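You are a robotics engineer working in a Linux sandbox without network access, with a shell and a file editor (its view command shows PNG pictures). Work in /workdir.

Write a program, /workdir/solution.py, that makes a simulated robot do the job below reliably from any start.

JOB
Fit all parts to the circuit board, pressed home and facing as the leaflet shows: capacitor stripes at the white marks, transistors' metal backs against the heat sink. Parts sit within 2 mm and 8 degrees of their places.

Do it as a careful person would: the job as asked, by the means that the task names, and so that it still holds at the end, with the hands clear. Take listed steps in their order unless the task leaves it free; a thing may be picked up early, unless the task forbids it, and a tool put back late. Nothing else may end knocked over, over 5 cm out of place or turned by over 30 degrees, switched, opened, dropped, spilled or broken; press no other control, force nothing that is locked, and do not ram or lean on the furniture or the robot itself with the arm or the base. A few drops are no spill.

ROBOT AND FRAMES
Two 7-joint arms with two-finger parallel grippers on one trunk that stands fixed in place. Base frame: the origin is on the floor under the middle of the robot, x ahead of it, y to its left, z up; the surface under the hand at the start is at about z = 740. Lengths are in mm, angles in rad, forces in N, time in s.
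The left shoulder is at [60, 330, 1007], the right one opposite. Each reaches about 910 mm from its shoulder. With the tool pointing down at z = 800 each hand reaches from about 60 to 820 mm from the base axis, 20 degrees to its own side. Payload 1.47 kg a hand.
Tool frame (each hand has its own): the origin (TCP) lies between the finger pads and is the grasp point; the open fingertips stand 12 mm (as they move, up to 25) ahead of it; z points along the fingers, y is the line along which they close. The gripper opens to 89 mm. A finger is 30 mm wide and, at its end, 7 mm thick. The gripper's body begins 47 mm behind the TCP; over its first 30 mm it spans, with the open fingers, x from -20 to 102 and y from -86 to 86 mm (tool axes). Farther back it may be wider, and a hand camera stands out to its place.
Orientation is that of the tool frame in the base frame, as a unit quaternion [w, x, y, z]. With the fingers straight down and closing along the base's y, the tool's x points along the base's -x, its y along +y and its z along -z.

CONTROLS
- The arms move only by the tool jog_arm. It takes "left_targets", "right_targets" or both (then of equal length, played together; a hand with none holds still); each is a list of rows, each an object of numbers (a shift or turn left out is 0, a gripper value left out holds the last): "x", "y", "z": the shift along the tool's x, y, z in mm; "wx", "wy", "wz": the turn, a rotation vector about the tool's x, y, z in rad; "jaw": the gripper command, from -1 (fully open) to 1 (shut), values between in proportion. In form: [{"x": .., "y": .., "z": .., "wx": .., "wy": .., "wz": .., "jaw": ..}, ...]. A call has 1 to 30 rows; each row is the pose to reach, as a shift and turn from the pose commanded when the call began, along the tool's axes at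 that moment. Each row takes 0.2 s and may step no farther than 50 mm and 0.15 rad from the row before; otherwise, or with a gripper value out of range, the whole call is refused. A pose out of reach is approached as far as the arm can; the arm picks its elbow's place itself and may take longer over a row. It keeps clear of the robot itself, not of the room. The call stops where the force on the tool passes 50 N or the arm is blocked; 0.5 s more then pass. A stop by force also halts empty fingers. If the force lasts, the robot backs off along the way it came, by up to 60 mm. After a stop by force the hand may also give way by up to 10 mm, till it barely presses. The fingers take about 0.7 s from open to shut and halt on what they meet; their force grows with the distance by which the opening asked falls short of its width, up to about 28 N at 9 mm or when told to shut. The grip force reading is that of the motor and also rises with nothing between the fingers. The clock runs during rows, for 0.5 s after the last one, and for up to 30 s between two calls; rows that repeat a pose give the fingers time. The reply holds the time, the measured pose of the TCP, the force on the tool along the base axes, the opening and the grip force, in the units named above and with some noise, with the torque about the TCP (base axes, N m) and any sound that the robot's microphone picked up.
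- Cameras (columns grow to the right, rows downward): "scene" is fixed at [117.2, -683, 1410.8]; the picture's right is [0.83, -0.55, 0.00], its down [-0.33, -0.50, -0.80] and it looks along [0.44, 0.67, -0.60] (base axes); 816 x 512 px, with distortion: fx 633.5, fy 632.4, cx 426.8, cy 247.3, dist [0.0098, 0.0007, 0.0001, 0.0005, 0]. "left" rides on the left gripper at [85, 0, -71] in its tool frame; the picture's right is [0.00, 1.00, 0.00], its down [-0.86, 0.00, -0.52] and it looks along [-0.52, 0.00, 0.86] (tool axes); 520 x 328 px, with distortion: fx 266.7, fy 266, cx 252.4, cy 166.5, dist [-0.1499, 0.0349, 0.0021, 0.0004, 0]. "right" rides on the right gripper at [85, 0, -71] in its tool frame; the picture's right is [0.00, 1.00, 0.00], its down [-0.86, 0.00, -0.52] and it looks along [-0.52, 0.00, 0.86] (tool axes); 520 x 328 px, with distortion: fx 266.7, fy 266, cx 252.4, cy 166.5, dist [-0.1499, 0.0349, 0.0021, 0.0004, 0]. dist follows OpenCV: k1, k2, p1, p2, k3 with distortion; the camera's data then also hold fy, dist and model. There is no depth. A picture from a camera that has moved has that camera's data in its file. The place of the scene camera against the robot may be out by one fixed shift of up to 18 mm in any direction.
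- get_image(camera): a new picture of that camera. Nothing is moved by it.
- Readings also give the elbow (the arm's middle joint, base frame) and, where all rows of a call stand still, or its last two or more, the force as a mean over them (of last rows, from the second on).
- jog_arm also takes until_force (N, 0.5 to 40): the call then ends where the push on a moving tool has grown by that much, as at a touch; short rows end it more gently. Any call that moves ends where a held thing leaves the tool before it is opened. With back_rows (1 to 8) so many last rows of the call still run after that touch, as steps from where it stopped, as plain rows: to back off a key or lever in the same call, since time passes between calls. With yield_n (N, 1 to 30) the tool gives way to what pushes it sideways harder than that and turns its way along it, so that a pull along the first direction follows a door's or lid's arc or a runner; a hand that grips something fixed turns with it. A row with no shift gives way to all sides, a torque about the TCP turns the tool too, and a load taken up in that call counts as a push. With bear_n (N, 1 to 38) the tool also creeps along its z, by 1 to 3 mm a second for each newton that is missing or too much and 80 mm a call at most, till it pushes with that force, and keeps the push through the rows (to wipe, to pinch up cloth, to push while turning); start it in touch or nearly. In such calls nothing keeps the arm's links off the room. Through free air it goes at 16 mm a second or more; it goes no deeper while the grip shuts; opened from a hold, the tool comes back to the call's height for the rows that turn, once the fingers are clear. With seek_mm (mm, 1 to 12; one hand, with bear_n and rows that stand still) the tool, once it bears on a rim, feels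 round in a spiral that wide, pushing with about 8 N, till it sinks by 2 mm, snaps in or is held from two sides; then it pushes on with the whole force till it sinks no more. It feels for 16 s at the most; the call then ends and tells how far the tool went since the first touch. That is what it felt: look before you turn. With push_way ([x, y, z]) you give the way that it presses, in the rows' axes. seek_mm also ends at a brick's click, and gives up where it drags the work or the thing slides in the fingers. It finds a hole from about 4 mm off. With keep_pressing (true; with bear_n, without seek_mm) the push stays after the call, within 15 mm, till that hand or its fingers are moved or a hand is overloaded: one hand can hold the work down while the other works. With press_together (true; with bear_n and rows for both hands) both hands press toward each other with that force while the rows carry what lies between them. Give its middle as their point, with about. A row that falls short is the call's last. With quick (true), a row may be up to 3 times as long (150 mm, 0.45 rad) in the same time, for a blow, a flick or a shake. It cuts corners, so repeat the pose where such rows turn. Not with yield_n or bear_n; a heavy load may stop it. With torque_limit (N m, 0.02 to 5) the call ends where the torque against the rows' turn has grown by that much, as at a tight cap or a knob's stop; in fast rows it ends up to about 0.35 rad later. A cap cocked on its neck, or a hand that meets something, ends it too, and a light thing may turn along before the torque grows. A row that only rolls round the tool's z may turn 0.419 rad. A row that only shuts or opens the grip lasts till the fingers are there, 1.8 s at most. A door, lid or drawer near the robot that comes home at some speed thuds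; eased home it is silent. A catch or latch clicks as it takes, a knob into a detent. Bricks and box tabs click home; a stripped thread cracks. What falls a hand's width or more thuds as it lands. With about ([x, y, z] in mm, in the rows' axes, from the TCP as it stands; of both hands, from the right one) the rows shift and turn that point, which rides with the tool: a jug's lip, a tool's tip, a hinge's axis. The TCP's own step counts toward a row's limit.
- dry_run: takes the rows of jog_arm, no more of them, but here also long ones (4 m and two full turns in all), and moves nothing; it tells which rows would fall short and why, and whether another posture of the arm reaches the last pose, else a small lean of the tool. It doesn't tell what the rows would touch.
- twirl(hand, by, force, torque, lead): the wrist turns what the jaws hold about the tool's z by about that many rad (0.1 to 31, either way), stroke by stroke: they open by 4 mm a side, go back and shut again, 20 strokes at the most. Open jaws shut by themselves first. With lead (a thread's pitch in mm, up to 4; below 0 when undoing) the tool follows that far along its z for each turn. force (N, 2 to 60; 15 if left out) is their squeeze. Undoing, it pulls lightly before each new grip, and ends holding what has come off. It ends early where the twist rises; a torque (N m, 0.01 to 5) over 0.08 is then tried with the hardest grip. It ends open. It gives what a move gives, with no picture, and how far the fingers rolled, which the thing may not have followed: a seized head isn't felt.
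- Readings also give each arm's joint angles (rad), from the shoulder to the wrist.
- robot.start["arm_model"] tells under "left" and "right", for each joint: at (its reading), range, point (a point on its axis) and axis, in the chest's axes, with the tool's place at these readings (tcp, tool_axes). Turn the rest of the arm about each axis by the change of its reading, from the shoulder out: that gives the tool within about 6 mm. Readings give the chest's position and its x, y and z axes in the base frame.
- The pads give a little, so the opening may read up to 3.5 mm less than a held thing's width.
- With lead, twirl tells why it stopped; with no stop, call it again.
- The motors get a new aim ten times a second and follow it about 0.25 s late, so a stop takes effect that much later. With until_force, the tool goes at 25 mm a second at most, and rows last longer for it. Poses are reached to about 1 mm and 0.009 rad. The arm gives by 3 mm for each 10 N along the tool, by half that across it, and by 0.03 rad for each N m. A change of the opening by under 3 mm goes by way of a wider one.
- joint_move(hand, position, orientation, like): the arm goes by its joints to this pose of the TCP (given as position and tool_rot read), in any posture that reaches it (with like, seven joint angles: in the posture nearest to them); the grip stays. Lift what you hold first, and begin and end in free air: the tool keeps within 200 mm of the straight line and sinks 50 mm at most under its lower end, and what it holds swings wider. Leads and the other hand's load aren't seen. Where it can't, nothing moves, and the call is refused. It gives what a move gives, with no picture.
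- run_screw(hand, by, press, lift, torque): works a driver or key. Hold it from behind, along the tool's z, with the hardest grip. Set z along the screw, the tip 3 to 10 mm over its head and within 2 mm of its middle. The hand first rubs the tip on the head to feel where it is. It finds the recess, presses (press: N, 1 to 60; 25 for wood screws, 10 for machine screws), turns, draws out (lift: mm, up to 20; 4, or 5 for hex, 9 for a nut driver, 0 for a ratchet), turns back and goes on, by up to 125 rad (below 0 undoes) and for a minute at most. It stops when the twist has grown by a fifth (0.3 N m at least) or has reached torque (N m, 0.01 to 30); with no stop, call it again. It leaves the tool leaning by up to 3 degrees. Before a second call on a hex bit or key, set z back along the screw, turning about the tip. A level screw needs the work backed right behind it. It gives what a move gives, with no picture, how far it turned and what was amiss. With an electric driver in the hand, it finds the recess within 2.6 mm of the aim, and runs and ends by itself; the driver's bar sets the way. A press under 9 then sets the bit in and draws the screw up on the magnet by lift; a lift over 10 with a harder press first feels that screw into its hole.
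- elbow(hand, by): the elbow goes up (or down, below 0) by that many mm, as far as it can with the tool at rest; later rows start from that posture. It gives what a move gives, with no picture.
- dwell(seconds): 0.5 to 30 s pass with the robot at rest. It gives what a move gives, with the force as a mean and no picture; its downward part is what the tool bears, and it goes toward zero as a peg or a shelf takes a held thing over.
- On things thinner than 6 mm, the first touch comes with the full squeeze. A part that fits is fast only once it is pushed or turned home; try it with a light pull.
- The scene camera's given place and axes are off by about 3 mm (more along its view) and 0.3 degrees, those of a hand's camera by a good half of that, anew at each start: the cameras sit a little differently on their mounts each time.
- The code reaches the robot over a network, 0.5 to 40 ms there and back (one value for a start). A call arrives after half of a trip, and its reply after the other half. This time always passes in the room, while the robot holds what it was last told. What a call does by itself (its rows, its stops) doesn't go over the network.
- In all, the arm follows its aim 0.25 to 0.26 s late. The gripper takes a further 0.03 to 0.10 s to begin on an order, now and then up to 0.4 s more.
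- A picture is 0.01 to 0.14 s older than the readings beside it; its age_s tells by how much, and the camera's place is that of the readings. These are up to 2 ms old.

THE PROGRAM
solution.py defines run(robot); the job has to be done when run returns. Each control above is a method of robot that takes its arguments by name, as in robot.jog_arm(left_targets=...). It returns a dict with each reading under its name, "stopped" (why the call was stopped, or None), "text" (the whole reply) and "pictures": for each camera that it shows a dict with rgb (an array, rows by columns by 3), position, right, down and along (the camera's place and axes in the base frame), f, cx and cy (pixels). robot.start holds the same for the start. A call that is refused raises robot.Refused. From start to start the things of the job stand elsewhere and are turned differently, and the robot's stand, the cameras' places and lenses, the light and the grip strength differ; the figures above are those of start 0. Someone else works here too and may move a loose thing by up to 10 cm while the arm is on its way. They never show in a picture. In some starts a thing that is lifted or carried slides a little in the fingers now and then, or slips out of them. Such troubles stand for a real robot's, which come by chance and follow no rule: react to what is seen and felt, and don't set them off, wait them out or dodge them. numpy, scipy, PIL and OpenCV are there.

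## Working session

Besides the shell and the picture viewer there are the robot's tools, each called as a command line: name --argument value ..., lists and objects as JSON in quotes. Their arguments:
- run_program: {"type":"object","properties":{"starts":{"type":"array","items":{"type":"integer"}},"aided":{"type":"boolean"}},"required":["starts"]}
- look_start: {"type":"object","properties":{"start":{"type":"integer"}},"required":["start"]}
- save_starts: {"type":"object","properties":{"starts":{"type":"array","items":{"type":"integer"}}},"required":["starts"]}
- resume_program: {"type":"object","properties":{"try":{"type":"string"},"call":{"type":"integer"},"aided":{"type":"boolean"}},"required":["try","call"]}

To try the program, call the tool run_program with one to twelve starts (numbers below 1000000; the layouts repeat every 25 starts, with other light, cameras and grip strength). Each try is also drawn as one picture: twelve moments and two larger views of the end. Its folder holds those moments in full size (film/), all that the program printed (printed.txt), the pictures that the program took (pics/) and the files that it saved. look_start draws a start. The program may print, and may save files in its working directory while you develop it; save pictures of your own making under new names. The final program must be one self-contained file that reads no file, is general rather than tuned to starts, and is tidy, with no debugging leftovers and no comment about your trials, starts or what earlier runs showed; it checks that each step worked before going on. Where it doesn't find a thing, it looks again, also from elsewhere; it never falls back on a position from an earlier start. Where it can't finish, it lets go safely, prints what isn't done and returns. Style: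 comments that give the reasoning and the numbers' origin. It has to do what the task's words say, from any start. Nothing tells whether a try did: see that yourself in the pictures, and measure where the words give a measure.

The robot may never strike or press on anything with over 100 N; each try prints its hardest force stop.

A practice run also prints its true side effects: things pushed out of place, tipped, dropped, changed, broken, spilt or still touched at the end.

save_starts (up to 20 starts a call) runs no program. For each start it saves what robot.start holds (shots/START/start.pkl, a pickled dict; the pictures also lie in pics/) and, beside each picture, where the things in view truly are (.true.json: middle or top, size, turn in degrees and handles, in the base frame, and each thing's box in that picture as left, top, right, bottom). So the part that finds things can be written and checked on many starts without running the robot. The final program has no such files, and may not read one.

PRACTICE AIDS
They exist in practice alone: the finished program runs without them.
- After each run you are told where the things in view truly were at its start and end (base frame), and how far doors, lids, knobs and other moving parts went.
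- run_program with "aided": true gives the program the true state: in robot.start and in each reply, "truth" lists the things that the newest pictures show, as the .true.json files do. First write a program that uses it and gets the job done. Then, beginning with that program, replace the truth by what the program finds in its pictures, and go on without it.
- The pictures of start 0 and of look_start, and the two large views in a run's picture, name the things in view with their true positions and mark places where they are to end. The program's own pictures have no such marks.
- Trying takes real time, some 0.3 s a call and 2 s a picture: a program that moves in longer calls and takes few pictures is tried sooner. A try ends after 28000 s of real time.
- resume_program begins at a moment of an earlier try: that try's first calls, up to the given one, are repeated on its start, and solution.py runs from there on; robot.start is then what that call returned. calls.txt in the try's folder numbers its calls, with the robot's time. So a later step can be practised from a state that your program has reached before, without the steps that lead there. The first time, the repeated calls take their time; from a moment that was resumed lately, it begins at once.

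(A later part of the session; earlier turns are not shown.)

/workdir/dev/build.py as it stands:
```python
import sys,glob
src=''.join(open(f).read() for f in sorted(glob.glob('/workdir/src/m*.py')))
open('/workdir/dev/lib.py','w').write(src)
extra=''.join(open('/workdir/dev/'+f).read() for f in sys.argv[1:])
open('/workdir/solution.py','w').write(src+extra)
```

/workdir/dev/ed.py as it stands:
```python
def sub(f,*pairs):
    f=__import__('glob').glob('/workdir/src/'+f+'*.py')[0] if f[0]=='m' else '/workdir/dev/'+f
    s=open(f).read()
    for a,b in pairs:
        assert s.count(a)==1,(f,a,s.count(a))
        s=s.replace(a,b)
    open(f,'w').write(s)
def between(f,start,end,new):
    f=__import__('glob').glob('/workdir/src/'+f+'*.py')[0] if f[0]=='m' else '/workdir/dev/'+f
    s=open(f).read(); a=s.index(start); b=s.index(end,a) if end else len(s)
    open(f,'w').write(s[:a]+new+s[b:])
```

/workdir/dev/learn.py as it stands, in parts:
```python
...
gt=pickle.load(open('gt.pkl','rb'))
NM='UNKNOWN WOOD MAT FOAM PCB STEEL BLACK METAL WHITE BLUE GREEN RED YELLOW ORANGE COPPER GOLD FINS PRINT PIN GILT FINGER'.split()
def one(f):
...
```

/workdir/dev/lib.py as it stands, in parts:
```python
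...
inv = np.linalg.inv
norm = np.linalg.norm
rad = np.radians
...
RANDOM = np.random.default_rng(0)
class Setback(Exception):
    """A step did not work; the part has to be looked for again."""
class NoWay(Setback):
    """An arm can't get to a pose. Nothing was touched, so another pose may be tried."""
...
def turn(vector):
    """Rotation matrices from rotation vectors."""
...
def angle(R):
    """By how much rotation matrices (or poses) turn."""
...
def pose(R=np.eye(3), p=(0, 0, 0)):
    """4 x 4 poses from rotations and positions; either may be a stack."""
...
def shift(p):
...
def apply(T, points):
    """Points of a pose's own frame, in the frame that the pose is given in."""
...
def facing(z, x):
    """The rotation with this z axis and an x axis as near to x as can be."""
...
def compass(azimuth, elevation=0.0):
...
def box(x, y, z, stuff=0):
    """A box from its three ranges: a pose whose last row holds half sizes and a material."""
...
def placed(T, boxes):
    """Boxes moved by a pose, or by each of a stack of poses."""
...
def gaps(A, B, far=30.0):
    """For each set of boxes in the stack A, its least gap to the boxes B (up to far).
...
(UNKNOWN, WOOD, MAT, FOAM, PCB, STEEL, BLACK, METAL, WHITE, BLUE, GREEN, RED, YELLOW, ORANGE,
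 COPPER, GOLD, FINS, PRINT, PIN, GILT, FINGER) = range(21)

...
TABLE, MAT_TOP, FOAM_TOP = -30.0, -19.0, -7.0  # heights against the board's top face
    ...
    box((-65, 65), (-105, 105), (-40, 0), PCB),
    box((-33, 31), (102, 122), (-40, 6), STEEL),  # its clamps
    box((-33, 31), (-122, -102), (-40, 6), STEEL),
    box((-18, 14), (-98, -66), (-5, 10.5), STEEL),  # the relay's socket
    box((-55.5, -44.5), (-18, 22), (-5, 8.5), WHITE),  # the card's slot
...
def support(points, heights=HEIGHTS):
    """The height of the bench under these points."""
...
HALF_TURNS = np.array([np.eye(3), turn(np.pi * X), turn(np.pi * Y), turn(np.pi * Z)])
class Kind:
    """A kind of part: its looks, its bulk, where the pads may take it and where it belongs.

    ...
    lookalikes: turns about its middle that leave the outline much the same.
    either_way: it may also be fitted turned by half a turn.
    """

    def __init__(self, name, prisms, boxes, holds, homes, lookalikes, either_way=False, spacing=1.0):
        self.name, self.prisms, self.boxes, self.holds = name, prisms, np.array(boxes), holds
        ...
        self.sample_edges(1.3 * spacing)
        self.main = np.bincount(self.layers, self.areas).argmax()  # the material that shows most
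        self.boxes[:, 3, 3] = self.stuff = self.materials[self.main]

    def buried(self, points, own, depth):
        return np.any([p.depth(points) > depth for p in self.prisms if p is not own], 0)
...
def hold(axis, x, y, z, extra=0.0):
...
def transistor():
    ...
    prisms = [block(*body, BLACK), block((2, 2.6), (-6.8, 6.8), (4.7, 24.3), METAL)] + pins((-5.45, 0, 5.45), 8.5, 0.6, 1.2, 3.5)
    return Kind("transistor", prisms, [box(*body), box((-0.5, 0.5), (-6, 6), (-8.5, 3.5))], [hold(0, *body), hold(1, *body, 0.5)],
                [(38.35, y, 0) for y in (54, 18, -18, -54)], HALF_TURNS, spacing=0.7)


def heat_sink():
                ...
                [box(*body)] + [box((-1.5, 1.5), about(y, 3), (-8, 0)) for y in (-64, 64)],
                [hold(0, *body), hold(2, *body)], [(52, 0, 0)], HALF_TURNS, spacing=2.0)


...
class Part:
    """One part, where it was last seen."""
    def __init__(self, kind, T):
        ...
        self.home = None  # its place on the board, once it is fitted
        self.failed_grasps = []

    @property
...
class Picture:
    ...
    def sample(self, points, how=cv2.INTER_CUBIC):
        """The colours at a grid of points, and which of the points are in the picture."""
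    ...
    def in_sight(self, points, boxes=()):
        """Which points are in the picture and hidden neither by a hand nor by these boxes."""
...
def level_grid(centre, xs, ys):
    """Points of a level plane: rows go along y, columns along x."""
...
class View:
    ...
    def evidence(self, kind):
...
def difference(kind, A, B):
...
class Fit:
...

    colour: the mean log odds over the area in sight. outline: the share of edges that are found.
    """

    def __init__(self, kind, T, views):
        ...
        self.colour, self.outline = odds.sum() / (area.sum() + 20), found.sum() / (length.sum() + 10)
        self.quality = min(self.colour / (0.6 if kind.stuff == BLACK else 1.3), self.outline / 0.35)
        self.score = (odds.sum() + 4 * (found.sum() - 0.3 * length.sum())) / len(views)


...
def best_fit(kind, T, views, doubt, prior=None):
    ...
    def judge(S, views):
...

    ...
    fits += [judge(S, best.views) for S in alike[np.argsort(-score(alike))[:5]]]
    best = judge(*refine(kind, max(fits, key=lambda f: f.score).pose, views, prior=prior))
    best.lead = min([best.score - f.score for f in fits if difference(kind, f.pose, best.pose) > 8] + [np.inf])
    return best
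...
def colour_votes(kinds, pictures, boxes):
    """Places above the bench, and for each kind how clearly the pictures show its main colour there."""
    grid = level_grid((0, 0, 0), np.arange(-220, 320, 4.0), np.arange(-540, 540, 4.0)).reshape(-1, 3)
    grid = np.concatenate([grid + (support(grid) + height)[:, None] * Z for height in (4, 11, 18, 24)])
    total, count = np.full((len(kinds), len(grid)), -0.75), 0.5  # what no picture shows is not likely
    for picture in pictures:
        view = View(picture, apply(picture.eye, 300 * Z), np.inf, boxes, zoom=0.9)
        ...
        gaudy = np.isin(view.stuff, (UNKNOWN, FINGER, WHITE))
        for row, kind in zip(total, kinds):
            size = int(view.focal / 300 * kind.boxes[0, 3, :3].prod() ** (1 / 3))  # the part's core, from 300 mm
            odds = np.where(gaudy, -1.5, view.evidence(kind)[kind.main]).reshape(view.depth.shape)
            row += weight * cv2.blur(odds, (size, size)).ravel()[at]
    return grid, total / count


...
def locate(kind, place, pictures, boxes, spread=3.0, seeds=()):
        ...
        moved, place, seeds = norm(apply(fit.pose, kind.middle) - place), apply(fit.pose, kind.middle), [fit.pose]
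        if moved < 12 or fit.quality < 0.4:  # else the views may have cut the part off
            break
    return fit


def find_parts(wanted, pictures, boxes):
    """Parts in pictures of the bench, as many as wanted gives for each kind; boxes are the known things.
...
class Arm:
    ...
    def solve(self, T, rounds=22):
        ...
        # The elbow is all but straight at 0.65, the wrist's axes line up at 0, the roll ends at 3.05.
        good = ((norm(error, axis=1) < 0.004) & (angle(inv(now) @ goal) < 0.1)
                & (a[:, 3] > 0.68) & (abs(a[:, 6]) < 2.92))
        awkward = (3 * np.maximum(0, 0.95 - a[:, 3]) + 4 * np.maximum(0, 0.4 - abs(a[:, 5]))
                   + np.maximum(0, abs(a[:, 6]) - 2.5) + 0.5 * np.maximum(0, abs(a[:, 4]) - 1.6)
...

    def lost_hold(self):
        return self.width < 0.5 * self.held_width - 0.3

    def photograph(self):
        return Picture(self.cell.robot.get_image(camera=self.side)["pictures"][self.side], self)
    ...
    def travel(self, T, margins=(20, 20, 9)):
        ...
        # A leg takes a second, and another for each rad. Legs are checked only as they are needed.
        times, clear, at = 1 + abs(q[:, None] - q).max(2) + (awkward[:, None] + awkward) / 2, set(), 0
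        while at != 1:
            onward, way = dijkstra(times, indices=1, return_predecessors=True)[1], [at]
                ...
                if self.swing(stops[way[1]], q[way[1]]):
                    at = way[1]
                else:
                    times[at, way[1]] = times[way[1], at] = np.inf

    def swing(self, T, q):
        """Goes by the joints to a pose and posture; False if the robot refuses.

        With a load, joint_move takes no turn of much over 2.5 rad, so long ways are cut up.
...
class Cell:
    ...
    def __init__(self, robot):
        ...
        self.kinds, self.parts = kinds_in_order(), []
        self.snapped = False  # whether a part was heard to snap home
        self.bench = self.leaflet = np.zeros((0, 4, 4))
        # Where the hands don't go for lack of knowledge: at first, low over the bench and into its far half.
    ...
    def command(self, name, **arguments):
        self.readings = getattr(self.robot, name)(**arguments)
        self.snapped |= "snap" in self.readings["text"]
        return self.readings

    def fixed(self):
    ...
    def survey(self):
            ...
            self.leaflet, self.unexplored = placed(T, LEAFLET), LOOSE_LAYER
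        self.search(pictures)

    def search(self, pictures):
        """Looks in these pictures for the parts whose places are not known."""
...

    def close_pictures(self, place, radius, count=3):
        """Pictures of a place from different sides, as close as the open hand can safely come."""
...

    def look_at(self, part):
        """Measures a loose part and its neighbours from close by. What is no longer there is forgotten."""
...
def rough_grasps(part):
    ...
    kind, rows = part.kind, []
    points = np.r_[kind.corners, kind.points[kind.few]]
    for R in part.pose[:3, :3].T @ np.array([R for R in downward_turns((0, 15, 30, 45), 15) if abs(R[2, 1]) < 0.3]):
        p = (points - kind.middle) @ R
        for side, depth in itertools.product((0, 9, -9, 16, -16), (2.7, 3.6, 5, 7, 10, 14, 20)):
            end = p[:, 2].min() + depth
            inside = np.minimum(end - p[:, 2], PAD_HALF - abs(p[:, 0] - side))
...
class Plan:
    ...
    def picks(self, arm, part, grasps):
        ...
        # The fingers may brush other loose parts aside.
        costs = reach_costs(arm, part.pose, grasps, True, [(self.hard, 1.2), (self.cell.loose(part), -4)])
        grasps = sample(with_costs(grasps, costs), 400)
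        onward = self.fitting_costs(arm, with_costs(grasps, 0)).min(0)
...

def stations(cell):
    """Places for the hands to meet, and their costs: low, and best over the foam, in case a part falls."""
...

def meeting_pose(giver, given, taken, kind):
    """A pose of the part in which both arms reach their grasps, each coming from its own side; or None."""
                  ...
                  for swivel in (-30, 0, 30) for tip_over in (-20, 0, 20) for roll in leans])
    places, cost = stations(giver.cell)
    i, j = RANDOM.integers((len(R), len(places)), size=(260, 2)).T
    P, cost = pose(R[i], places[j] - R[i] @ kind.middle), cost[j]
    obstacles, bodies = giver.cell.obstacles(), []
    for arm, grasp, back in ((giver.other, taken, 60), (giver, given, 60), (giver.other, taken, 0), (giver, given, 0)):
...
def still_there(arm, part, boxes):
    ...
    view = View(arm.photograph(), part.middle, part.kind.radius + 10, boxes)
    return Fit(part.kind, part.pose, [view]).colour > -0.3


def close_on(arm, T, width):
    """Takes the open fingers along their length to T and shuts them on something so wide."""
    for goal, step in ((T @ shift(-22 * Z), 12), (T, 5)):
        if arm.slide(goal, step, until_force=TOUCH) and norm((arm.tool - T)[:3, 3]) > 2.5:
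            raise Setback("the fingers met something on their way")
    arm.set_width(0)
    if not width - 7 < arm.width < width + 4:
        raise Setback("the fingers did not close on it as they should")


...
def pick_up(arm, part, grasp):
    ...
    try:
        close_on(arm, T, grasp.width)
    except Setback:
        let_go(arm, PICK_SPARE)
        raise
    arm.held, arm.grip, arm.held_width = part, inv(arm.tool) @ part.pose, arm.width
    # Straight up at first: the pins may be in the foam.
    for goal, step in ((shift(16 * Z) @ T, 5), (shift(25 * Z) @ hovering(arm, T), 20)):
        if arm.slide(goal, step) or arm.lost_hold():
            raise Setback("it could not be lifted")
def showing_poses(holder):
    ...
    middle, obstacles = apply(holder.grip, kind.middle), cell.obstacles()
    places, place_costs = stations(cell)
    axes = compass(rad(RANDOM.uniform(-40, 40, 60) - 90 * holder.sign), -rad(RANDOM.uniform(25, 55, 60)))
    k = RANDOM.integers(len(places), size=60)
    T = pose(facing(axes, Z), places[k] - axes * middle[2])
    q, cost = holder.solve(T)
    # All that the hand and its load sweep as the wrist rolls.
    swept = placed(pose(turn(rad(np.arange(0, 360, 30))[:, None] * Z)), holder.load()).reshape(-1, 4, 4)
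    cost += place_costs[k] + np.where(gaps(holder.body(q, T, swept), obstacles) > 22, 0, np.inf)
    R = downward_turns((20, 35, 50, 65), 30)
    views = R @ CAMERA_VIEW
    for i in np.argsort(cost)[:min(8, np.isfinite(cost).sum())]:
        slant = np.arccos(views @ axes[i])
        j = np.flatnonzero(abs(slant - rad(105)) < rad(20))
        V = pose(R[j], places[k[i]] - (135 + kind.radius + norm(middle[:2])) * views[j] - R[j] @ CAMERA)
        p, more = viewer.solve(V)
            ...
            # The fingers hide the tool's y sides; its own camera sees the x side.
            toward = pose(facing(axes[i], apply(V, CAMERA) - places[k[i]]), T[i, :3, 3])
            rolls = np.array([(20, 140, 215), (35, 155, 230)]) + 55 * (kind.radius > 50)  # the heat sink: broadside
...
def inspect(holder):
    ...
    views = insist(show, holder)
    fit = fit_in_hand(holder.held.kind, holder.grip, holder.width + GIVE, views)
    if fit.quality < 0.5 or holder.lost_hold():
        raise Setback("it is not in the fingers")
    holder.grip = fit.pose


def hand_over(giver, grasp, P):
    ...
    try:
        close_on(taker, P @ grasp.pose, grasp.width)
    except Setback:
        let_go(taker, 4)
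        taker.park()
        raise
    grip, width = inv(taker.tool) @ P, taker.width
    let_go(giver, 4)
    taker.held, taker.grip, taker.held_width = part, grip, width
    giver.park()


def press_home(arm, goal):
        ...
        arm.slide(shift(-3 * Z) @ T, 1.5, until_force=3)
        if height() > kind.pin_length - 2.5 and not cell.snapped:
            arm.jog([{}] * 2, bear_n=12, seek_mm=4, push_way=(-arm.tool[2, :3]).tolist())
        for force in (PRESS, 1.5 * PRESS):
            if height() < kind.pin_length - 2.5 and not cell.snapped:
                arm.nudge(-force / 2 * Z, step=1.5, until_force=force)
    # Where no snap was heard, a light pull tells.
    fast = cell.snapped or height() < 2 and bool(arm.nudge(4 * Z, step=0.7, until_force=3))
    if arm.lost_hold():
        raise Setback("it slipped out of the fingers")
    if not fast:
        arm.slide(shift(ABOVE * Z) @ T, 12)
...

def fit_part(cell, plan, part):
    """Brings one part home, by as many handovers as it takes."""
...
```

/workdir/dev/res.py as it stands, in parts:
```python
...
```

View /tmp/o.png

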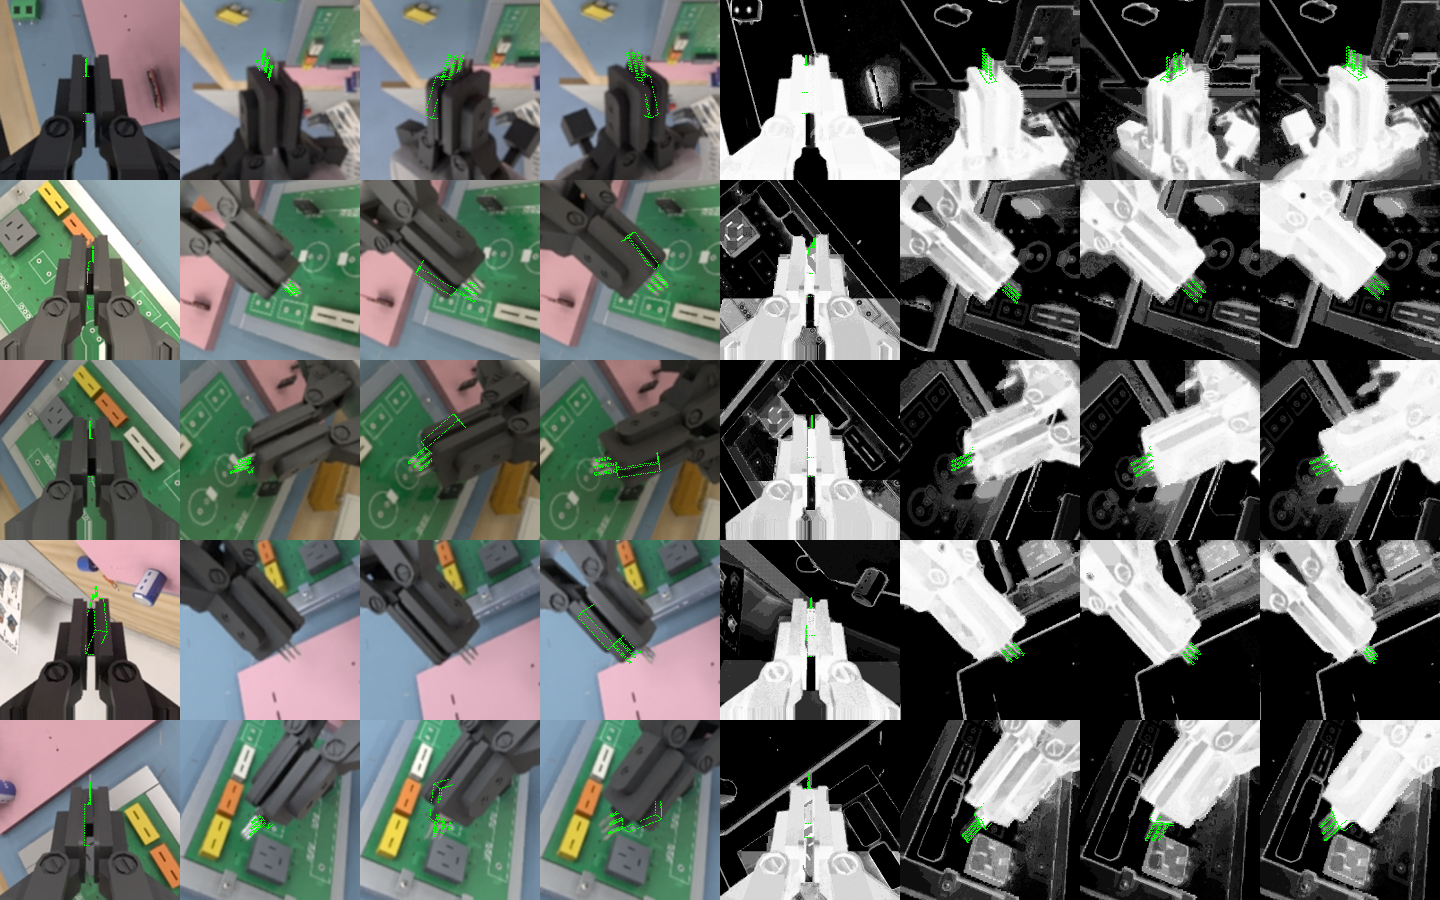

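```bash
cd /workdir/dev; export OMP_NUM_THREADS=1 OPENBLAS_NUM_THREADS=1; python3 - <<'E'
from ed import *
sub('m1',("PRINT, PIN, GILT, FINGER) = range(21)","PRINT, PIN, FINGER, GILT) = range(21)"))
E
sed -i 's/PRINT PIN GILT FINGER/PRINT PIN FINGER GILT/' learn.py; python3 build.py x_dev.py; python3 gt2.py 016; python3 learn2.py 016; python3 learn.py | tail -4; python3 build.py x_dev.py
```

```text
('016_start1', 84, 5, 0)
('016_start14', 72, 1, 0)
('016_start17', 72, 0, 0)
('016_start18', 72, 1, 1)
('016_start22', 70, 0, 0)
('016_start8', 70, 1, 2)
[14, 14, 14, 14, 11, 14]
    PRINT: (89, "94 452 1 -3 44 4, 6 403 4 -6 45 14"),
    PIN: (51, "53 470 2 -4 49 7, 28 467 12 -12 28 11, 13 435 -1 -17 33 24, 6 397 -12 -8 41 32"),
    GILT: (77, "55 448 28 -21 27 7, 26 408 59 -11 28 13, 18 394 21 -10 35 11"),
```

```bash
cd /workdir/dev; export OMP_NUM_THREADS=1 OPENBLAS_NUM_THREADS=1; time python3 t_re.py "" inspect
```

```text
inspe transistor   19/29 c 0.42 0.72 1.03 o 0.32 0.35 0.44 lead 1.67 76 85 err [1.  2.2]
        016_start1 173.1 transistor [ 1. 10.] c0.27 o0.28 11
        016_start14 172.8 transistor [ 2. 10.] c0.81 o0.40 89
        016_start14 226.1 transistor [2. 8.] c0.78 o0.35 67
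        016_start14 313.7 transistor [4. 6.] c0.76 o0.39 79
        016_start14 447.8 transistor [3. 3.] c0.56 o0.41 76
        016_start17 165.5 transistor [3. 8.] c1.04 o0.44 83
        016_start17 254.3 transistor [4. 2.] c0.60 o0.48 36
        016_start17 330.0 transistor [3. 1.] c0.82 o0.39 76
        016_start22 355.7 transistor [3. 2.] c0.40 o0.39 161
        016_start8 152.0 transistor [ 3. 10.] c0.59 o0.48 80
inspe heat sink    9/9 c 1.77 1.92 2.24 o 0.46 0.50 0.56 lead 195 240 300 err [0.4 0.2]
inspe capacitor    27/30 c 1.41 1.52 1.89 o 0.37 0.45 0.51 lead 43 171 276 err [0.7 4.1]
        016_start1 915.6 capacitor [1. 9.] c1.77 o0.35 127
        016_start1 1086.0 capacitor [ 1. 10.] c1.65 o0.39 245
        016_start17 619.9 capacitor [3. 8.] c1.84 o0.45 263
inspe relay        11/11 c 0.50 0.71 0.99 o 0.31 0.34 0.51 lead -68 61 166 err [0.8 1.4]
inspe choke        10/10 c 1.68 1.72 1.87 o 0.33 0.40 0.47 lead 340 344 399 err [1.2 1.9]
inspe terminal     23/24 c 1.26 1.55 1.93 o 0.29 0.43 0.53 lead 169 253 349 err [0.5 0.7]
        016_start18 1552.7 terminal [4. 1.] c1.68 o0.38 332
inspe yellow fuse  14/15 c 1.22 1.48 1.88 o 0.30 0.33 0.46 lead -233 167 260 err [0.6 1.2]
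        016_start14 1761.1 yellow fuse [3. 2.] c2.37 o0.47 52
inspe orange fuse  12/14 c 1.72 1.90 2.12 o 0.39 0.40 0.47 lead 190 217 298 err [0.7 1.8]
        016_start1 1884.7 orange fuse [4. 6.] c1.62 o0.26 -110
        016_start18 2153.8 orange fuse [4. 3.] c1.79 o0.51 391
inspe logic card   11/11 c 0.85 1.01 1.49 o 0.39 0.42 0.50 lead 359 417 489 err [0.8 2.1]
real	2m8.993s
user	3m57.678s
sys	0m1.624s
```

```bash
cd /workdir; grep -h "still_there" runs/016_*/log.txt | sed -E 's/.*still_there (\w+) q\S+ c(-?[0-9.]+)\S* o([0-9.]+).*/\1 \2 \3/' | sort -k2 -g | head -14 | tr '\n' ';'; echo; python3 dev/ins.py 016 | grep -v SNAP | cut -c1-200; head -c 700 truth.txt; echo; ls shots | tr '\n' ' '; cat tr.py | head -20
```

```text
False -1.17 0.43;True 0.00 0.11;True 0.40 0.22;True 0.56 0.57;True 0.57 0.47;True 0.75 0.45;True 0.85 0.35;True 0.87 0.39;True 0.88 0.52;True 0.96 0.44;True 0.97 0.34;True 0.98 0.45;True 1.00 0.45;True 1.07 0.54;
== 016_start1
1669 yello1 r1 q0.71 lead153 [-2.6 -1.4 -0 ] yaw0 tilt1: F@20.5 seek@11. F@9.6 False [-3.5 -1.8 43.4] 0.9deg
== 016_start14
406 trans3 l4 q1.00 lead-3 [-1.9 1 1.3] yaw-177 tilt2: F@9. False [-3.3 2.3 43 ] 1.1deg
== 016_start17
== 016_start18
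783 capac1 r18 q1.34 lead210 [-0.3 -0.3 -1.1] yaw-4 tilt-0: F@6.5 F@-12.9 True [ 3.6 4.7 -12.9] 1.4deg | q0.50 o0.50 lead229 d[6.4 8.1 4.1] 26.8deg
1120 relay1 r4 q0.92 lead-54 [-2 0.3 -2.1] yaw3 tilt-3: F@17.2 F@16.8 False [-1.9 -1.8 38.8] 0.3deg
1974 orang1 l31 q1.34 lead363 [0.1 -1 0.6] yaw1 tilt-1: F@18.8 seek@12.8 F@12.9 F@13. False [-0 0 51.7] 0.2deg
2008 orang1 l30 q1.35 lead248 [-1.2 0.2 1.2] yaw-0 tilt-1: F@21.7 seek@15.2 F@10.4 False [ 1.7 0.3 56.1] 0.5deg
2055 orang1 l27 q1.20 lead272 [0.5 0.2 2.1] yaw0 tilt-0:
== 016_start22
2302 yello1 r0 q1.02 lead289 [-1.1 -0.2 -0 ] yaw-0 tilt1:
== 016_start8
--- start 0 16
capacitor          [605, -289, 776] [25, 25, 38] 0 0 [757, 795] 
capacitor          [701, -229, 753] [25, 25, 38] 135 90 [737, 768] 
capacitor          [714, -327, 759] [25, 25, 38] 110 180 [740, 778] 
choke coil         [402, -311, 759] [26, 16, 35] 99 93 [750, 767] 
circuit board fixt [545, -39, 766] [250, 160, 29] -90 0 [751, 780] 
heat sink          [682, 232, 761] [150, 20, 46] 74 104 [740, 781] 
logic card         [474, 146, 772] [36, 7, 33] -90 0 [756, 789] 
orange blade fuse  [409, -41, 755] [29, 9, 30] -73 87 [749, 760] 
power transistor   [540, 142, 771] [16, 5, 33] -90 0 [755, 788] 
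power transistor   [540, 190, 771] [16, 5, 33] 90 0 [755, 788] 
power transistor   [
0 1 10 11 12 13 14 15 16 17 18 19 2 20 21 22 23 24 3 4 5 6 7 8 9 import json,sys
for s in range(25):
    th={}
    best=None
    for c in ['scene','left','right']:
        d=json.load(open(f'shots/{s}/pics/000_{c}.true.json'))
        for t in d['things']:
            th[(t['name'],tuple(t['centre']))]=t
    print('--- start',s,len(th))
    for k,t in sorted(th.items()):
        print(f"{t['name'][:18]:18s}",[int(x) for x in t['centre']],[int(x) for x in t['size']],int(t['yaw']),t['tilt'],[int(x) for x in t['foot_top_z']], {k:v for k,v in t.items() if k not in ('name','centre','size','yaw','tilt','foot_top_z','box')} or '')
```

```bash
cd /workdir/dev; export OMP_NUM_THREADS=1 OPENBLAS_NUM_THREADS=1; cat > t11.py <<'E'
from rp import *
ims=[]
for z in (0,5):
  A=[]
  for name in ('016_start8','016_start22','016_start1'):
    r=Run(name)
    for n,p in r.P.items():
        if p['now']=='survey' and 'overview' not in p['stage']:
            g=level_grid((0,0,z),np.arange(-90,90,.25),np.arange(-135,135,.25)); q=r.pic(n); im,ins=q.sample(g); im=np.float32(im); ok=cv2.resize(q.in_sight(g[::8,::8]).astype(np.uint8),im.shape[1::-1],interpolation=0)>0; im[~(ins&ok)]=np.nan; A.append(im[np.r_[0:200,880:1080]])
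  im=np.uint8(np.nan_to_num(np.nanmedian(A,0))); im[::5,::40]=(255,0,0); im[20::40,::5]=(255,0,0); ims.append(im)
Image.fromarray(np.hstack(ims)).save('/tmp/o.png')
E
python3 t11.py 2>&1 | grep -v -i warn
```

```text
(no output)
```

View /tmp/o.png

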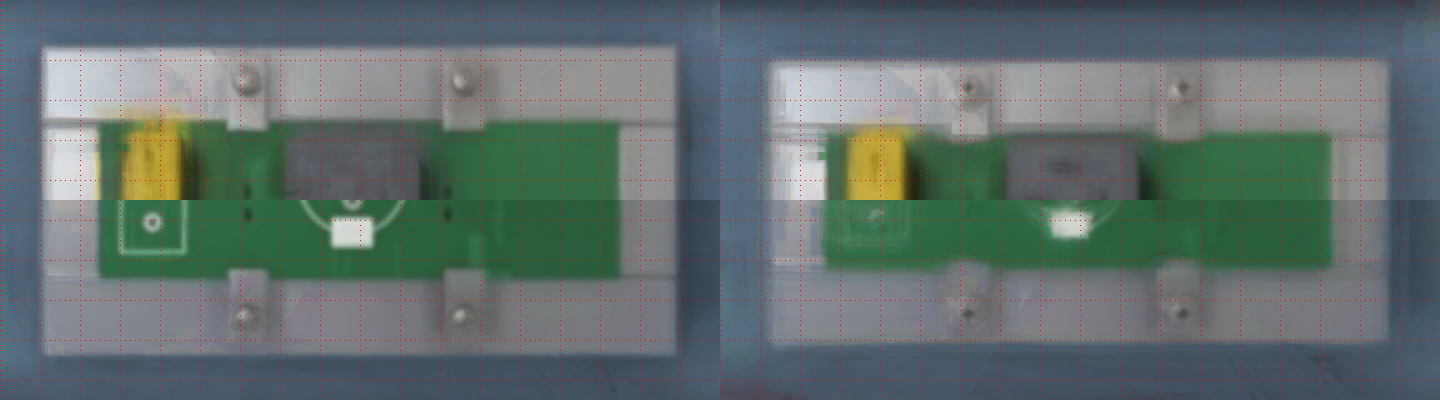

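```bash
cd /workdir/dev; export OMP_NUM_THREADS=1 OPENBLAS_NUM_THREADS=1; python3 - <<'E'
from ed import *
sub('m1',('''    box((-33, 31), (102, 122), (-40, 6), STEEL),  # its clamps
    box((-33, 31), (-122, -102), (-40, 6), STEEL),
''','''    *(box(x, (s * 102, s * 121), (-40, 5), STEEL) for x in ((-33, -23), (21, 31)) for s in (1, -1)),  # its clamps
'''))
sub('m2',('''    either_way: it may also be fitted turned by half a turn.
''','''    either_way: it may also be fitted turned by half a turn.
    back: the material of a broad face, which may be nearly all that shows of it.
'''),
("either_way=False, spacing=1.0):","either_way=False, back=None, spacing=1.0):"),
('''        self.main = np.bincount(self.layers, self.areas).argmax()  # the material that shows most
        self.boxes[:, 3, 3] = self.stuff = self.materials[self.main]
''','''        main = np.bincount(self.layers, self.areas).argmax()  # the material that shows most
        self.boxes[:, 3, 3] = self.stuff = self.materials[main]
        self.looks = [main] + ([self.materials.index(back)] if back else [])
'''),
('''    return Kind("transistor", prisms, [box(*body), box((-0.5, 0.5), (-6, 6), (-8.5, 3.5))], [hold(0, *body), hold(1, *body, 0.5)],
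                [(38.35, y, 0) for y in (54, 18, -18, -54)], HALF_TURNS, spacing=0.7)''',
'''    # Pads on its flat faces keep to the upper half, so that some of the body shows beside them.
    holds = [hold(0, *body[:2], (12.5, 24.5)), hold(1, *body, 0.5)]
    return Kind("transistor", prisms, [box(*body), box((-0.5, 0.5), (-6, 6), (-8.5, 3.5))], holds,
                [(38.35, y, 0) for y in (54, 18, -18, -54)], HALF_TURNS, back=METAL, spacing=0.7)'''),
("HALF_TURNS, spacing=2.0)","HALF_TURNS, back=GOLD, spacing=2.0)"),
('''        self.failed_grasps = []
''','''        self.lead = 0.0  # how sure it is which way it faces
        self.failed_grasps, self.setbacks = [], 0
'''))
sub('m4',('''    colour: the mean log odds over the area in sight. outline: the share of edges that are found.
''','''    colour: the mean log odds over the area in sight. outline: the share of edges that are found.
    quality: over 1 for a part that is there. Black is common in shade, so it is never strong evidence.
'''),
("min(self.colour / (0.6 if kind.stuff == BLACK else 1.3), self.outline / 0.35)",
 "self.outline / 0.35 - 0.6 * max(0, (0.6 if kind.stuff == BLACK else 1.3) - self.colour)"),
('''    best = judge(*refine(kind, max(fits, key=lambda f: f.score).pose, views, prior=prior))
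''','''    fits.append(judge(*refine(kind, max(fits, key=lambda f: f.score).pose, views, prior=prior)))
    best = max(fits, key=lambda f: f.score)
'''),
('''    total, count = np.full((len(kinds), len(grid)), -0.75), 0.5  # what no picture shows is not likely
''','''    totals, count = [np.full((len(kind.looks), len(grid)), -0.75) for kind in kinds], 0.5  # unseen is unlikely
'''),
('''        for row, kind in zip(total, kinds):
            size = int(view.focal / 300 * kind.boxes[0, 3, :3].prod() ** (1 / 3))  # the part's core, from 300 mm
            odds = np.where(gaudy, -1.5, view.evidence(kind)[kind.main]).reshape(view.depth.shape)
            row += weight * cv2.blur(odds, (size, size)).ravel()[at]
    return grid, total / count
''','''        for total, kind in zip(totals, kinds):
            size = int(view.focal / 300 * kind.boxes[0, 3, :3].prod() ** (1 / 3))  # the part's core, from 300 mm
            for row, odds in zip(total, np.where(gaudy, -1.5, view.evidence(kind)[kind.looks])):
                row += weight * cv2.blur(odds.reshape(view.depth.shape), (size, size)).ravel()[at]
    return grid, [total.max(0) / count for total in totals]
'''),
("how clearly the pictures show its main colour there","how clearly the pictures show its colour there"),
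('''        if moved < 12 or fit.quality < 0.4:  # else the views may have cut the part off
            break
''','''        # The views may have cut the part off; and the right colour with a poor outline asks for a wider search.
        if fit.colour < -0.5 or moved < 12 and (fit.outline > 0.4 or fit.colour < 0):
            break
        spread = max(spread, 6)
'''))
between('m4','def find_parts',None,'''def find_parts(wanted, pictures, boxes, least=0.8, blanks=()):
    """Yields parts in pictures of the bench, up to as many as wanted gives for each kind.

    boxes are the known things, blanks places that needn't be tried, least the quality asked for.
    The kinds that are hardest to mistake go first; what they cover is then accounted for.
    """
    found = []

    def known():
        return np.concatenate([boxes] + [part.boxes() for part in found])

    def fits(kind, grid, votes):
        """Fits at the places with the most votes; those that leave some doubt come last."""
        doubtful, rank = [], votes.copy()
        for place in blanks:
            rank[norm(grid - place, axis=1) < 15] = -np.inf
        for _ in range(wanted[kind] + 6):
            near = np.flatnonzero((votes > -1.3) & np.isfinite(rank))
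            for part in found:
                off = abs(apply(inv(part.pose), grid[near]) - part.kind.middle) - part.kind.boxes[0, 3, :3]
                near = near[off.max(1) > 4]
            if not len(near):
                break
            place = grid[near[rank[near].argmax()]]
            apart = norm(grid - place, axis=1)
            rank[apart < 18] = -np.inf
            fit = locate(kind, place, pictures, known(), kind.radius / 5)
            if fit and fit.quality > 1.2:
                yield fit
            else:  # false votes come in crowds, as from the shadows between fitted parts
                rank[apart < 90] -= 0.6
                doubtful += [fit] if fit and fit.quality > least else []
        yield from sorted(doubtful, key=lambda f: -f.quality)

    for colours in ((FINS, BLUE, GREEN), (YELLOW, ORANGE, RED, COPPER), (BLACK,)):
        kinds = sorted((k for k in wanted if wanted[k] and k.stuff in colours),
                       key=lambda k: (colours.index(k.stuff), -k.radius))
        grid, votes = colour_votes(kinds, pictures if kinds else [], known())
        for kind, own in zip(kinds, votes):
            free = (f for f in fits(kind, grid, own) if gaps(placed(f.pose, kind.boxes[:1])[None], known()) > -6)
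            for fit in itertools.islice(free, wanted[kind]):
                found.append(Part(kind, fit.pose))
                found[-1].fit = fit
                yield found[-1]
''')
sub('m5',('''        good = ((norm(error, axis=1) < 0.004) & (angle(inv(now) @ goal) < 0.1)
                & (a[:, 3] > 0.68) & (abs(a[:, 6]) < 2.92))
        awkward = (3 * np.maximum(0, 0.95 - a[:, 3]) + 4 * np.maximum(0, 0.4 - abs(a[:, 5]))''',
'''        good = ((norm(error, axis=1) < 0.004) & (angle(inv(now) @ goal) < 0.1)
                & (a[:, 3] > 0.68) & (a[:, 5] > 0.15) & (abs(a[:, 6]) < 2.92))
        awkward = (3 * np.maximum(0, 0.95 - a[:, 3]) + 4 * np.maximum(0, 0.4 - a[:, 5])'''),
('''    def lost_hold(self):
        return self.width < 0.5 * self.held_width - 0.3

''','''    def resting_room(self):
        """The parked arm's boxes, grown by the 50 mm that the robot wants between its arms."""
        boxes = self.body(self.solve(self.rest_pose()[None])[0], load=hand_boxes(OPEN))[0]
        boxes[:, 3, :3] += 50
        return boxes

'''),
('''        times, clear, at = 1 + abs(q[:, None] - q).max(2) + (awkward[:, None] + awkward) / 2, set(), 0
''','''        times = 1 + abs(q[:, None] - q).max(2) + (awkward[:, None] + awkward) / 2
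        clear, at, refusals = set(), 0, 0
'''),
('''                    at = way[1]
                else:
                    times[at, way[1]] = times[way[1], at] = np.inf
''','''                    at = way[1]
                    continue
                times[at, way[1]] = times[way[1], at] = np.inf
                refusals += 1
                if refusals == 4:
                    raise NoWay("the robot refuses to go there")
'''))
sub('m6',('''        self.snapped = False  # whether a part was heard to snap home
''','''        self.gone = {}  # for a kind, where a part of it was before it fell or was moved
        self.blanks = []  # kinds and places where a part was thought to be, and wasn't
        self.snapped = False  # whether a part was heard to snap home
'''),
('''        self.readings = getattr(self.robot, name)(**arguments)
        self.snapped |= "snap" in self.readings["text"]
        return self.readings
''','''        """Moves the robot, and notices a snap or a part that has left the fingers."""
        reply = self.readings = getattr(self.robot, name)(**arguments)
        self.snapped |= "snap" in reply["text"]
        arm = self.holder()
        if arm and arm.width < 0.5 * arm.held_width - 0.3:
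            arm.held.pose = arm.tool @ arm.grip
            self.forget(arm.held)
            arm.held = None
            raise Setback("it slipped out of the fingers")
        if name == "joint_move" and "left the tool" in (reply["stopped"] or "") and not arm:
            return self.command(name, **arguments)  # late news of a slip that was noticed before
        return reply

    def holder(self):
        return next((arm for arm in self.arms if arm.held), None)

    def forget(self, part):
        self.parts.remove(part)
        self.gone[part.kind] = np.r_[part.middle[:2], support(part.middle) + 10]
'''),
('''        self.search(pictures)

    def search(self, pictures):''','''        self.take_stock(pictures)

    def search(self, pictures):'''))
between('m6','    def search(self, pictures)','    def close_pictures','''    def take_stock(self, pictures):
        """Finds all loose parts anew in pictures of the whole bench."""
        self.parts, self.blanks = [p for p in self.parts if p.fitted], []
        wanted = {kind: len(kind.homes) - sum(p.kind is kind for p in self.parts) for kind in self.kinds}
        self.parts += find_parts(wanted, pictures, self.things())

    def bench_pictures(self):
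        return self.overview(self.left, 35) + self.overview(self.right, 35)

''')
between('m6','    def look_at',None,'''    def look_at(self, part, least):
        """Measures a loose part and its neighbours from close by; False, and forgotten, if it isn't there."""
        pictures = []
        for _ in range(2):  # a second look where the first leaves doubt
            pictures += self.close_pictures(part.middle, part.kind.radius)
            for p in self.parts:
                if p is not part and not p.fitted and norm(p.middle - part.middle) < p.kind.radius + part.kind.radius + 30:
                    fit = locate(p.kind, p.middle, pictures, self.things(but=p), seeds=[p.pose])
                    p.pose = fit.pose if fit and fit.quality > 0.9 else p.pose
            fit = locate(part.kind, part.middle, pictures, self.things(but=part), seeds=[part.pose])
            if not fit or fit.quality < 0.5 or fit.quality > 1.1 and fit.lead > SURE / 3:
                break
        if fit and fit.quality > least:
            part.pose, part.lead = fit.pose, fit.lead
            return True
        self.give_up(part)
        return False

    def give_up(self, part):
        self.blanks.append((part.kind, part.middle))
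        self.forget(part)

    def search(self, kind, pictures, least):
        """A part that these pictures hint at and a close look bears out, or None."""
        for part in find_parts({kind: 3}, pictures, self.things(), 0.6, [at for k, at in self.blanks if k is kind]):
            self.parts.append(part)
            there = self.look_at(part, least)
            self.gone.pop(kind, None)
            if there:
                return part
        return None

    def known_part(self, kind, least):
        """A loose part of this kind, of those seen so far. One that is gone can't be far, and may be in the way."""
        while True:
            if kind in self.gone:
                part = (self.search(kind, self.close_pictures(self.gone.pop(kind), 140, 4), least)
                        or self.search(kind, self.bench_pictures(), least))
                if part:
                    return part
            parts = [p for p in self.parts if p.kind is kind and not p.fitted]
            if not parts:
                return None
            # What lies on the board goes first, then what lies clear of the others.
            part = min(parts, key=lambda p: p.setbacks - 9 * (support(p.middle) > FOAM_TOP)
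                       - gaps(p.boxes()[None], self.loose(p), 15)[0] / 20)
            if self.look_at(part, least):
                return part

    def next_part(self, kind):
        """A loose part of this kind, just measured; None if none is found on the whole bench."""
        part = self.known_part(kind, 0.9)
        for least in (0.9, 0.8, 0.65):  # the later, the poorer a likeness is worth a try
            if not part:
                pictures = self.bench_pictures()
                self.take_stock(pictures)  # it may have been taken for something else
                part = self.known_part(kind, least) or self.search(kind, pictures, least)
        return part
''')
sub('m7',('''    points = np.r_[kind.corners, kind.points[kind.few]]
    for R in part.pose[:3, :3].T @ np.array([R for R in downward_turns((0, 15, 30, 45), 15) if abs(R[2, 1]) < 0.3]):
        p = (points - kind.middle) @ R
        for side, depth in itertools.product((0, 9, -9, 16, -16), (2.7, 3.6, 5, 7, 10, 14, 20)):
''','''    points = np.r_[kind.edges[:, :3], kind.points[kind.few]]
    # The headings count from the part's most level axis, so that some of them are square to it.
    level = part.pose[:3, np.argmin(abs(part.pose[2, :3]) - 0.3 * Y * (kind.radius > 50))]
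    turns = turn(np.arctan2(level[1], level[0]) * Z) @ downward_turns((0, 12, 22, 33, 45), 90 if kind.radius > 50 else 15)
    sides = (0, 17, -17, 36, -36) if kind.radius > 50 else (0, 9, -9, 16, -16)
    for R in part.pose[:3, :3].T @ turns[abs(turns[:, 2, 1]) < 0.4]:
        p = (points - kind.middle) @ R
        for side, depth in itertools.product(sides, (2.7, 3.6, 5, 7, 10, 14, 20)):
'''),
('''        costs = reach_costs(arm, part.pose, grasps, True, [(self.hard, 1.2), (self.cell.loose(part), -4)])
''','''        hard = np.concatenate([self.hard, arm.other.resting_room()])
        costs = reach_costs(arm, part.pose, grasps, True, [(hard, 1.2), (self.cell.loose(part), -4)])
'''),
('''    places, cost = stations(giver.cell)
    i, j = RANDOM.integers((len(R), len(places)), size=(260, 2)).T
    P, cost = pose(R[i], places[j] - R[i] @ kind.middle), cost[j]
''','''    places, cost = stations(giver, 300)
    R = RANDOM.choice(R, len(places))
    P = pose(R, places - R @ kind.middle)
'''))
between('m7','def stations','def meeting_pose','''def stations(holder, count):
    """A choice of places for the hands to meet, and their costs.

    As a part may slip, the best are low over the nearer foam pad, far from the board and the bench's edge.
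    """
    places = np.array(list(itertools.product((-130, -70, -10, 40), (-250, -195, -100, 0, 100, 195, 250),
                                             (70, 95, 130, 180))), float)
    x, y, z = places.T
    floor = support(places)
    cost = (z / 100 + np.maximum(0, -x) / 130 + 1.3 * (floor > FOAM_TOP) + 0.2 * (floor < FOAM_TOP)
            + abs(y - holder.tool[1, 3]) / 700)
    k = RANDOM.choice(len(places), count, p=np.exp(-cost) / np.exp(-cost).sum())
    return places[k], cost[k]


''')
sub('m8',('''    return Fit(part.kind, part.pose, [view]).colour > -0.3
''','''    fit = Fit(part.kind, part.pose, [view])
    return fit.colour > -0.8 or fit.outline > 0.35
'''),
('''    try:
        close_on(arm, T, grasp.width)
    except Setback:
        let_go(arm, PICK_SPARE)
        raise
    arm.held''','''    close_on(arm, T, grasp.width)
    arm.held'''),
("        if arm.slide(goal, step) or arm.lost_hold():","        if arm.slide(goal, step):"),
('''    for goal, step in ((T @ shift(-22 * Z), 12), (T, 5)):
        if arm.slide(goal, step, until_force=TOUCH) and norm((arm.tool - T)[:3, 3]) > 2.5:
            raise Setback("the fingers met something on their way")
    arm.set_width(0)
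    if not width - 7 < arm.width < width + 4:
        raise Setback("the fingers did not close on it as they should")
''','''    opened = arm.width
    try:
        for goal, step in ((T @ shift(-22 * Z), 12), (T, 5)):
            if arm.slide(goal, step, until_force=TOUCH) and norm((arm.tool - T)[:3, 3]) > 2.5:
                raise Setback("the fingers met something on their way")
        arm.set_width(0)
        if not max(0.6, width - 7) < arm.width < width + 4:
            raise Setback("the fingers did not close on it as they should")
    except Setback:
        let_go(arm, (opened - arm.width) / 2)
        raise
'''),
('''    places, place_costs = stations(cell)
    axes = compass(rad(RANDOM.uniform(-40, 40, 60) - 90 * holder.sign), -rad(RANDOM.uniform(25, 55, 60)))
    k = RANDOM.integers(len(places), size=60)
    T = pose(facing(axes, Z), places[k] - axes * middle[2])
''','''    places, place_costs = stations(holder, 120)
    axes = compass(rad(RANDOM.uniform(-40, 40, 120) - 90 * holder.sign), -rad(RANDOM.uniform(25, 55, 120)))
    T = pose(facing(axes, Z), places - axes * middle[2])
'''),
("cost += place_costs[k] + np","cost += place_costs + np"),
("[:min(8, np.isfinite(cost).sum())]","[:min(30, np.isfinite(cost).sum())]"),
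("V = pose(R[j], places[k[i]] - (135","V = pose(R[j], places[i] - (135"),
("apply(V, CAMERA) - places[k[i]])","apply(V, CAMERA) - places[i])"),
('''    fit = fit_in_hand(holder.held.kind, holder.grip, holder.width + GIVE, views)
    if fit.quality < 0.5 or holder.lost_hold():
        raise Setback("it is not in the fingers")
    holder.grip = fit.pose
''','''    part = holder.held
    fit = fit_in_hand(part.kind, holder.grip, part.lead, holder.width + GIVE, views)
    if fit.quality > 0.5:
        holder.grip, part.lead = fit.pose, fit.lead
    if fit.quality < 0.75:
        raise Setback("it can't be made out in the fingers")
'''),
('''    try:
        close_on(taker, P @ grasp.pose, grasp.width)
    except Setback:
        let_go(taker, 4)
        taker.park()
        raise
    grip, width = inv(taker.tool) @ P, taker.width
    let_go(giver, 4)
    taker.held, taker.grip, taker.held_width = part, grip, width
    giver.park()
''','''    close_on(taker, P @ grasp.pose, grasp.width)
    giver.held, taker.held, taker.grip, taker.held_width = None, part, inv(taker.tool) @ P, taker.width
    let_go(giver, 4)
    giver.park()
'''),
('''        if height() > kind.pin_length - 2.5 and not cell.snapped:
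            arm.jog([{}] * 2, bear_n=12, seek_mm=4, push_way=(-arm.tool[2, :3]).tolist())
        for force in (PRESS, 1.5 * PRESS):
            if height() < kind.pin_length - 2.5 and not cell.snapped:
                arm.nudge(-force / 2 * Z, step=1.5, until_force=force)
    # Where no snap was heard, a light pull tells.
    fast = cell.snapped or height() < 2 and bool(arm.nudge(4 * Z, step=0.7, until_force=3))
    if arm.lost_hold():
        raise Setback("it slipped out of the fingers")
''','''        entered = cell.snapped or abs(height()) < 1.5
        if not entered:
            reply = arm.jog([{}] * 2, bear_n=12, seek_mm=4, push_way=(-arm.tool[2, :3]).tolist())
            entered = "it sank" in reply["text"]
        for force in (PRESS, 1.5 * PRESS):
            if entered and not cell.snapped and -3 < height() < kind.pin_length:
                # until_force counts from the push that is there already.
                more = float(np.clip(force - arm.reading("force")[2], 3, force))
                arm.nudge(-(max(height(), 0) + 6) * Z, step=1.5, until_force=more)
    # Where no snap was heard, a light pull tells.
    fast = cell.snapped or abs(height()) < 3 and bool(arm.nudge(4 * Z, step=0.7, until_force=3))
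'''))
between('m8','def fit_part',None,'''def fit_part(plan, part):
    """Brings one part home, by as many handovers as it takes."""
    arm, grasp = plan.best_pick(part)
    pick_up(arm, part, grasp)
    misses = 0  # with each press that fails, another grasp becomes more worth a handover
    for _ in range(8):
        arm = plan.cell.holder()
        try:
            inspect(arm)
            held = grasp_list([(inv(arm.grip), arm.width + GIVE, 1.5 * misses)])
            costs = plan.fitting_costs(arm, held, least=0)[:, 0]
            passing = plan.handover(arm, held) if costs.min() > 3 else None
            if passing and passing[0].cost < costs.min():
                hand_over(arm, *passing)
                misses = 0
            elif np.isinf(costs.min()) or misses == 4:
                break
            elif press_home(arm, plan.home @ part.kind.ways[costs.argmin()]):
                let_go(arm, widest_spare(arm.tool, arm.width + GIVE, plan.hard, (4, 2.5, RELEASE_SPARE)))
                return
            else:
                misses += 1
        except Setback:
            if not plan.cell.holder():
                raise
    raise Setback("it can't be brought home as it is held")


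def check_fitted(cell, part, home):
    """Looks whether the part stands at its home, facing the right way. Only two looks that both deny it count."""
    kind, middle, others = part.kind, apply(home, part.kind.middle), cell.things(but=part)
    for _ in range(2):
        part.pose = home
        best = locate(kind, middle, cell.close_pictures(middle, kind.radius), others, seeds=[home])
        if best:
            there = Fit(kind, *refine(kind, home, best.views, (3, 2, 2)))
            beaten = best.quality > 1 and best.score > there.score + SURE / 2 and difference(kind, best.pose, home) > 6
            if there.quality > 0.6 and abs(apply(there.pose, kind.middle) - middle).max() < 2.5 and not beaten:
                part.home = home
                return
            part.pose = best.pose
    raise Setback("it does not sit in its place as it should")


def recover(cell):
    """After a setback nothing stays in the fingers."""
    arm = cell.holder()
    with contextlib.suppress(Setback):
        if arm:
            insist(lay_down, arm)
    with contextlib.suppress(Setback):
        if cell.holder():  # straight down, then
            arm.nudge(-300 * Z, until_force=3)
            let_go(arm, 5)


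def fill(cell, kind, home):
    """Fits a part of this kind to its home; returns why it couldn't be done, or None."""
    plan, reason = Plan(cell, kind, home), None
    for _ in range(12):
        part = None
        try:
            part = cell.next_part(kind)
            if not part:
                return "it was not found"
            fit_part(plan, part)
            check_fitted(cell, part, home)
            return None
        except Setback as setback:
            reason = str(setback)
        recover(cell)
        if part in cell.parts:
            part.setbacks += 1
            if part.setbacks == 4:  # it may be no such part at all
                cell.give_up(part)
    return reason


def run(robot):
    cell = Cell(robot)
    try:
        cell.survey()
    except Setback as setback:
        print(f"Nothing was fitted: {setback}.")
        return
    todo = [(kind, home, None) for kind in cell.kinds for home in kind.homes]
    for _ in range(2):  # what could not be done in its turn gets another at the end
        todo = [(kind, home, reason) for kind, home, _ in todo if (reason := fill(cell, kind, home))]
    for arm in cell.arms:
        with contextlib.suppress(Setback):
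            arm.park()
    for kind, home, reason in todo:
        print(f"Not fitted: the {kind.name} at {home[:2, 3]} mm from the board's middle; {reason}.")
''')
E
grep -h "seek\|bear_n\|felt\|spiral" ../runs/016_*/log.txt | sed -E 's/.*\] +//' | sed -E 's/[0-9.]+/N/g' | sort | uniq -c | sort -rn | head; grep -n "783" -A6 ../runs/016_start18/log.txt | grep jog_arm | cut -c1-330 | head -8
```

```text
166-   795    #438 jog_arm right F [0.7, 0.1, -0.6] w 24.5 [-1.5 79.3 10.5] 
167-   796    #439 jog_arm right F [-1.3, -0.6, 0.6] w 24.5 [-1.4 80.6  8.5] 
```

```bash
cd /workdir/dev; grep -h "jog_arm" ../runs/016_*/log.txt | sed -E 's/.*w [0-9.]+ \[[^]]*\] *//' | sed -E 's/[0-9]+(\.[0-9]+)?/N/g; s/(left|right) hand/H/' | sort | uniq -c | sort -rn | cut -c1-260 | head -20;  sed -n 166,173p ../runs/016_start18/log.txt | cut -c1-300
```

```text
    191 
    105 stopped in row N (H): FORCE
     59 heard: snap stopped in row N (H): it sank and bears again, or is held from two sides; the commanded pose is now the measured one
     16 heard: snap 
     15 stopped in row N (H): it sank and bears again, or is held from two sides; the commanded pose is now the measured one
      4 stopped in row N (H): the held thing left the tool; the commanded pose is now the measured one
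      3 heard: snap stopped in row N (H): FORCE
      1 heard: snap stopped in row N (H): the force on the tool passed its limit at N N (the readings are from after the stop); the commanded pose is now the measured one
   795    #438 jog_arm right F [0.7, 0.1, -0.6] w 24.5 [-1.5 79.3 10.5] 
   796    #439 jog_arm right F [-1.3, -0.6, 0.6] w 24.5 [-1.4 80.6  8.5] 
   797    #440 jog_arm right F [-0.5, -0.5, 0.2] w 24.5 [-2.  80.4  6.5] stopped in row 4 (right hand): FORCE
   814    #441 jog_arm right F [-2.4, 0.1, 6.6] w 24.5 [-1.5 83.3  2.6] 
   816    #442 jog_arm right F [-7.2, -1.9, 17.7] w 25.0 [-2.  84.8  0.1] 
   819    #443 jog_arm right F [-3.1, -2.9, 20.2] w 24.2 [  1.3  84.7 -13.2] 
   821    #444 jog_arm right F [-0.7, -0.6, 1.3] w 24.2 [  1.6  84.7 -12.9] stopped in row 7 (right hand): FORCE
   821   = press_home True [  3.6   4.7 -12.9] 1.4deg
```

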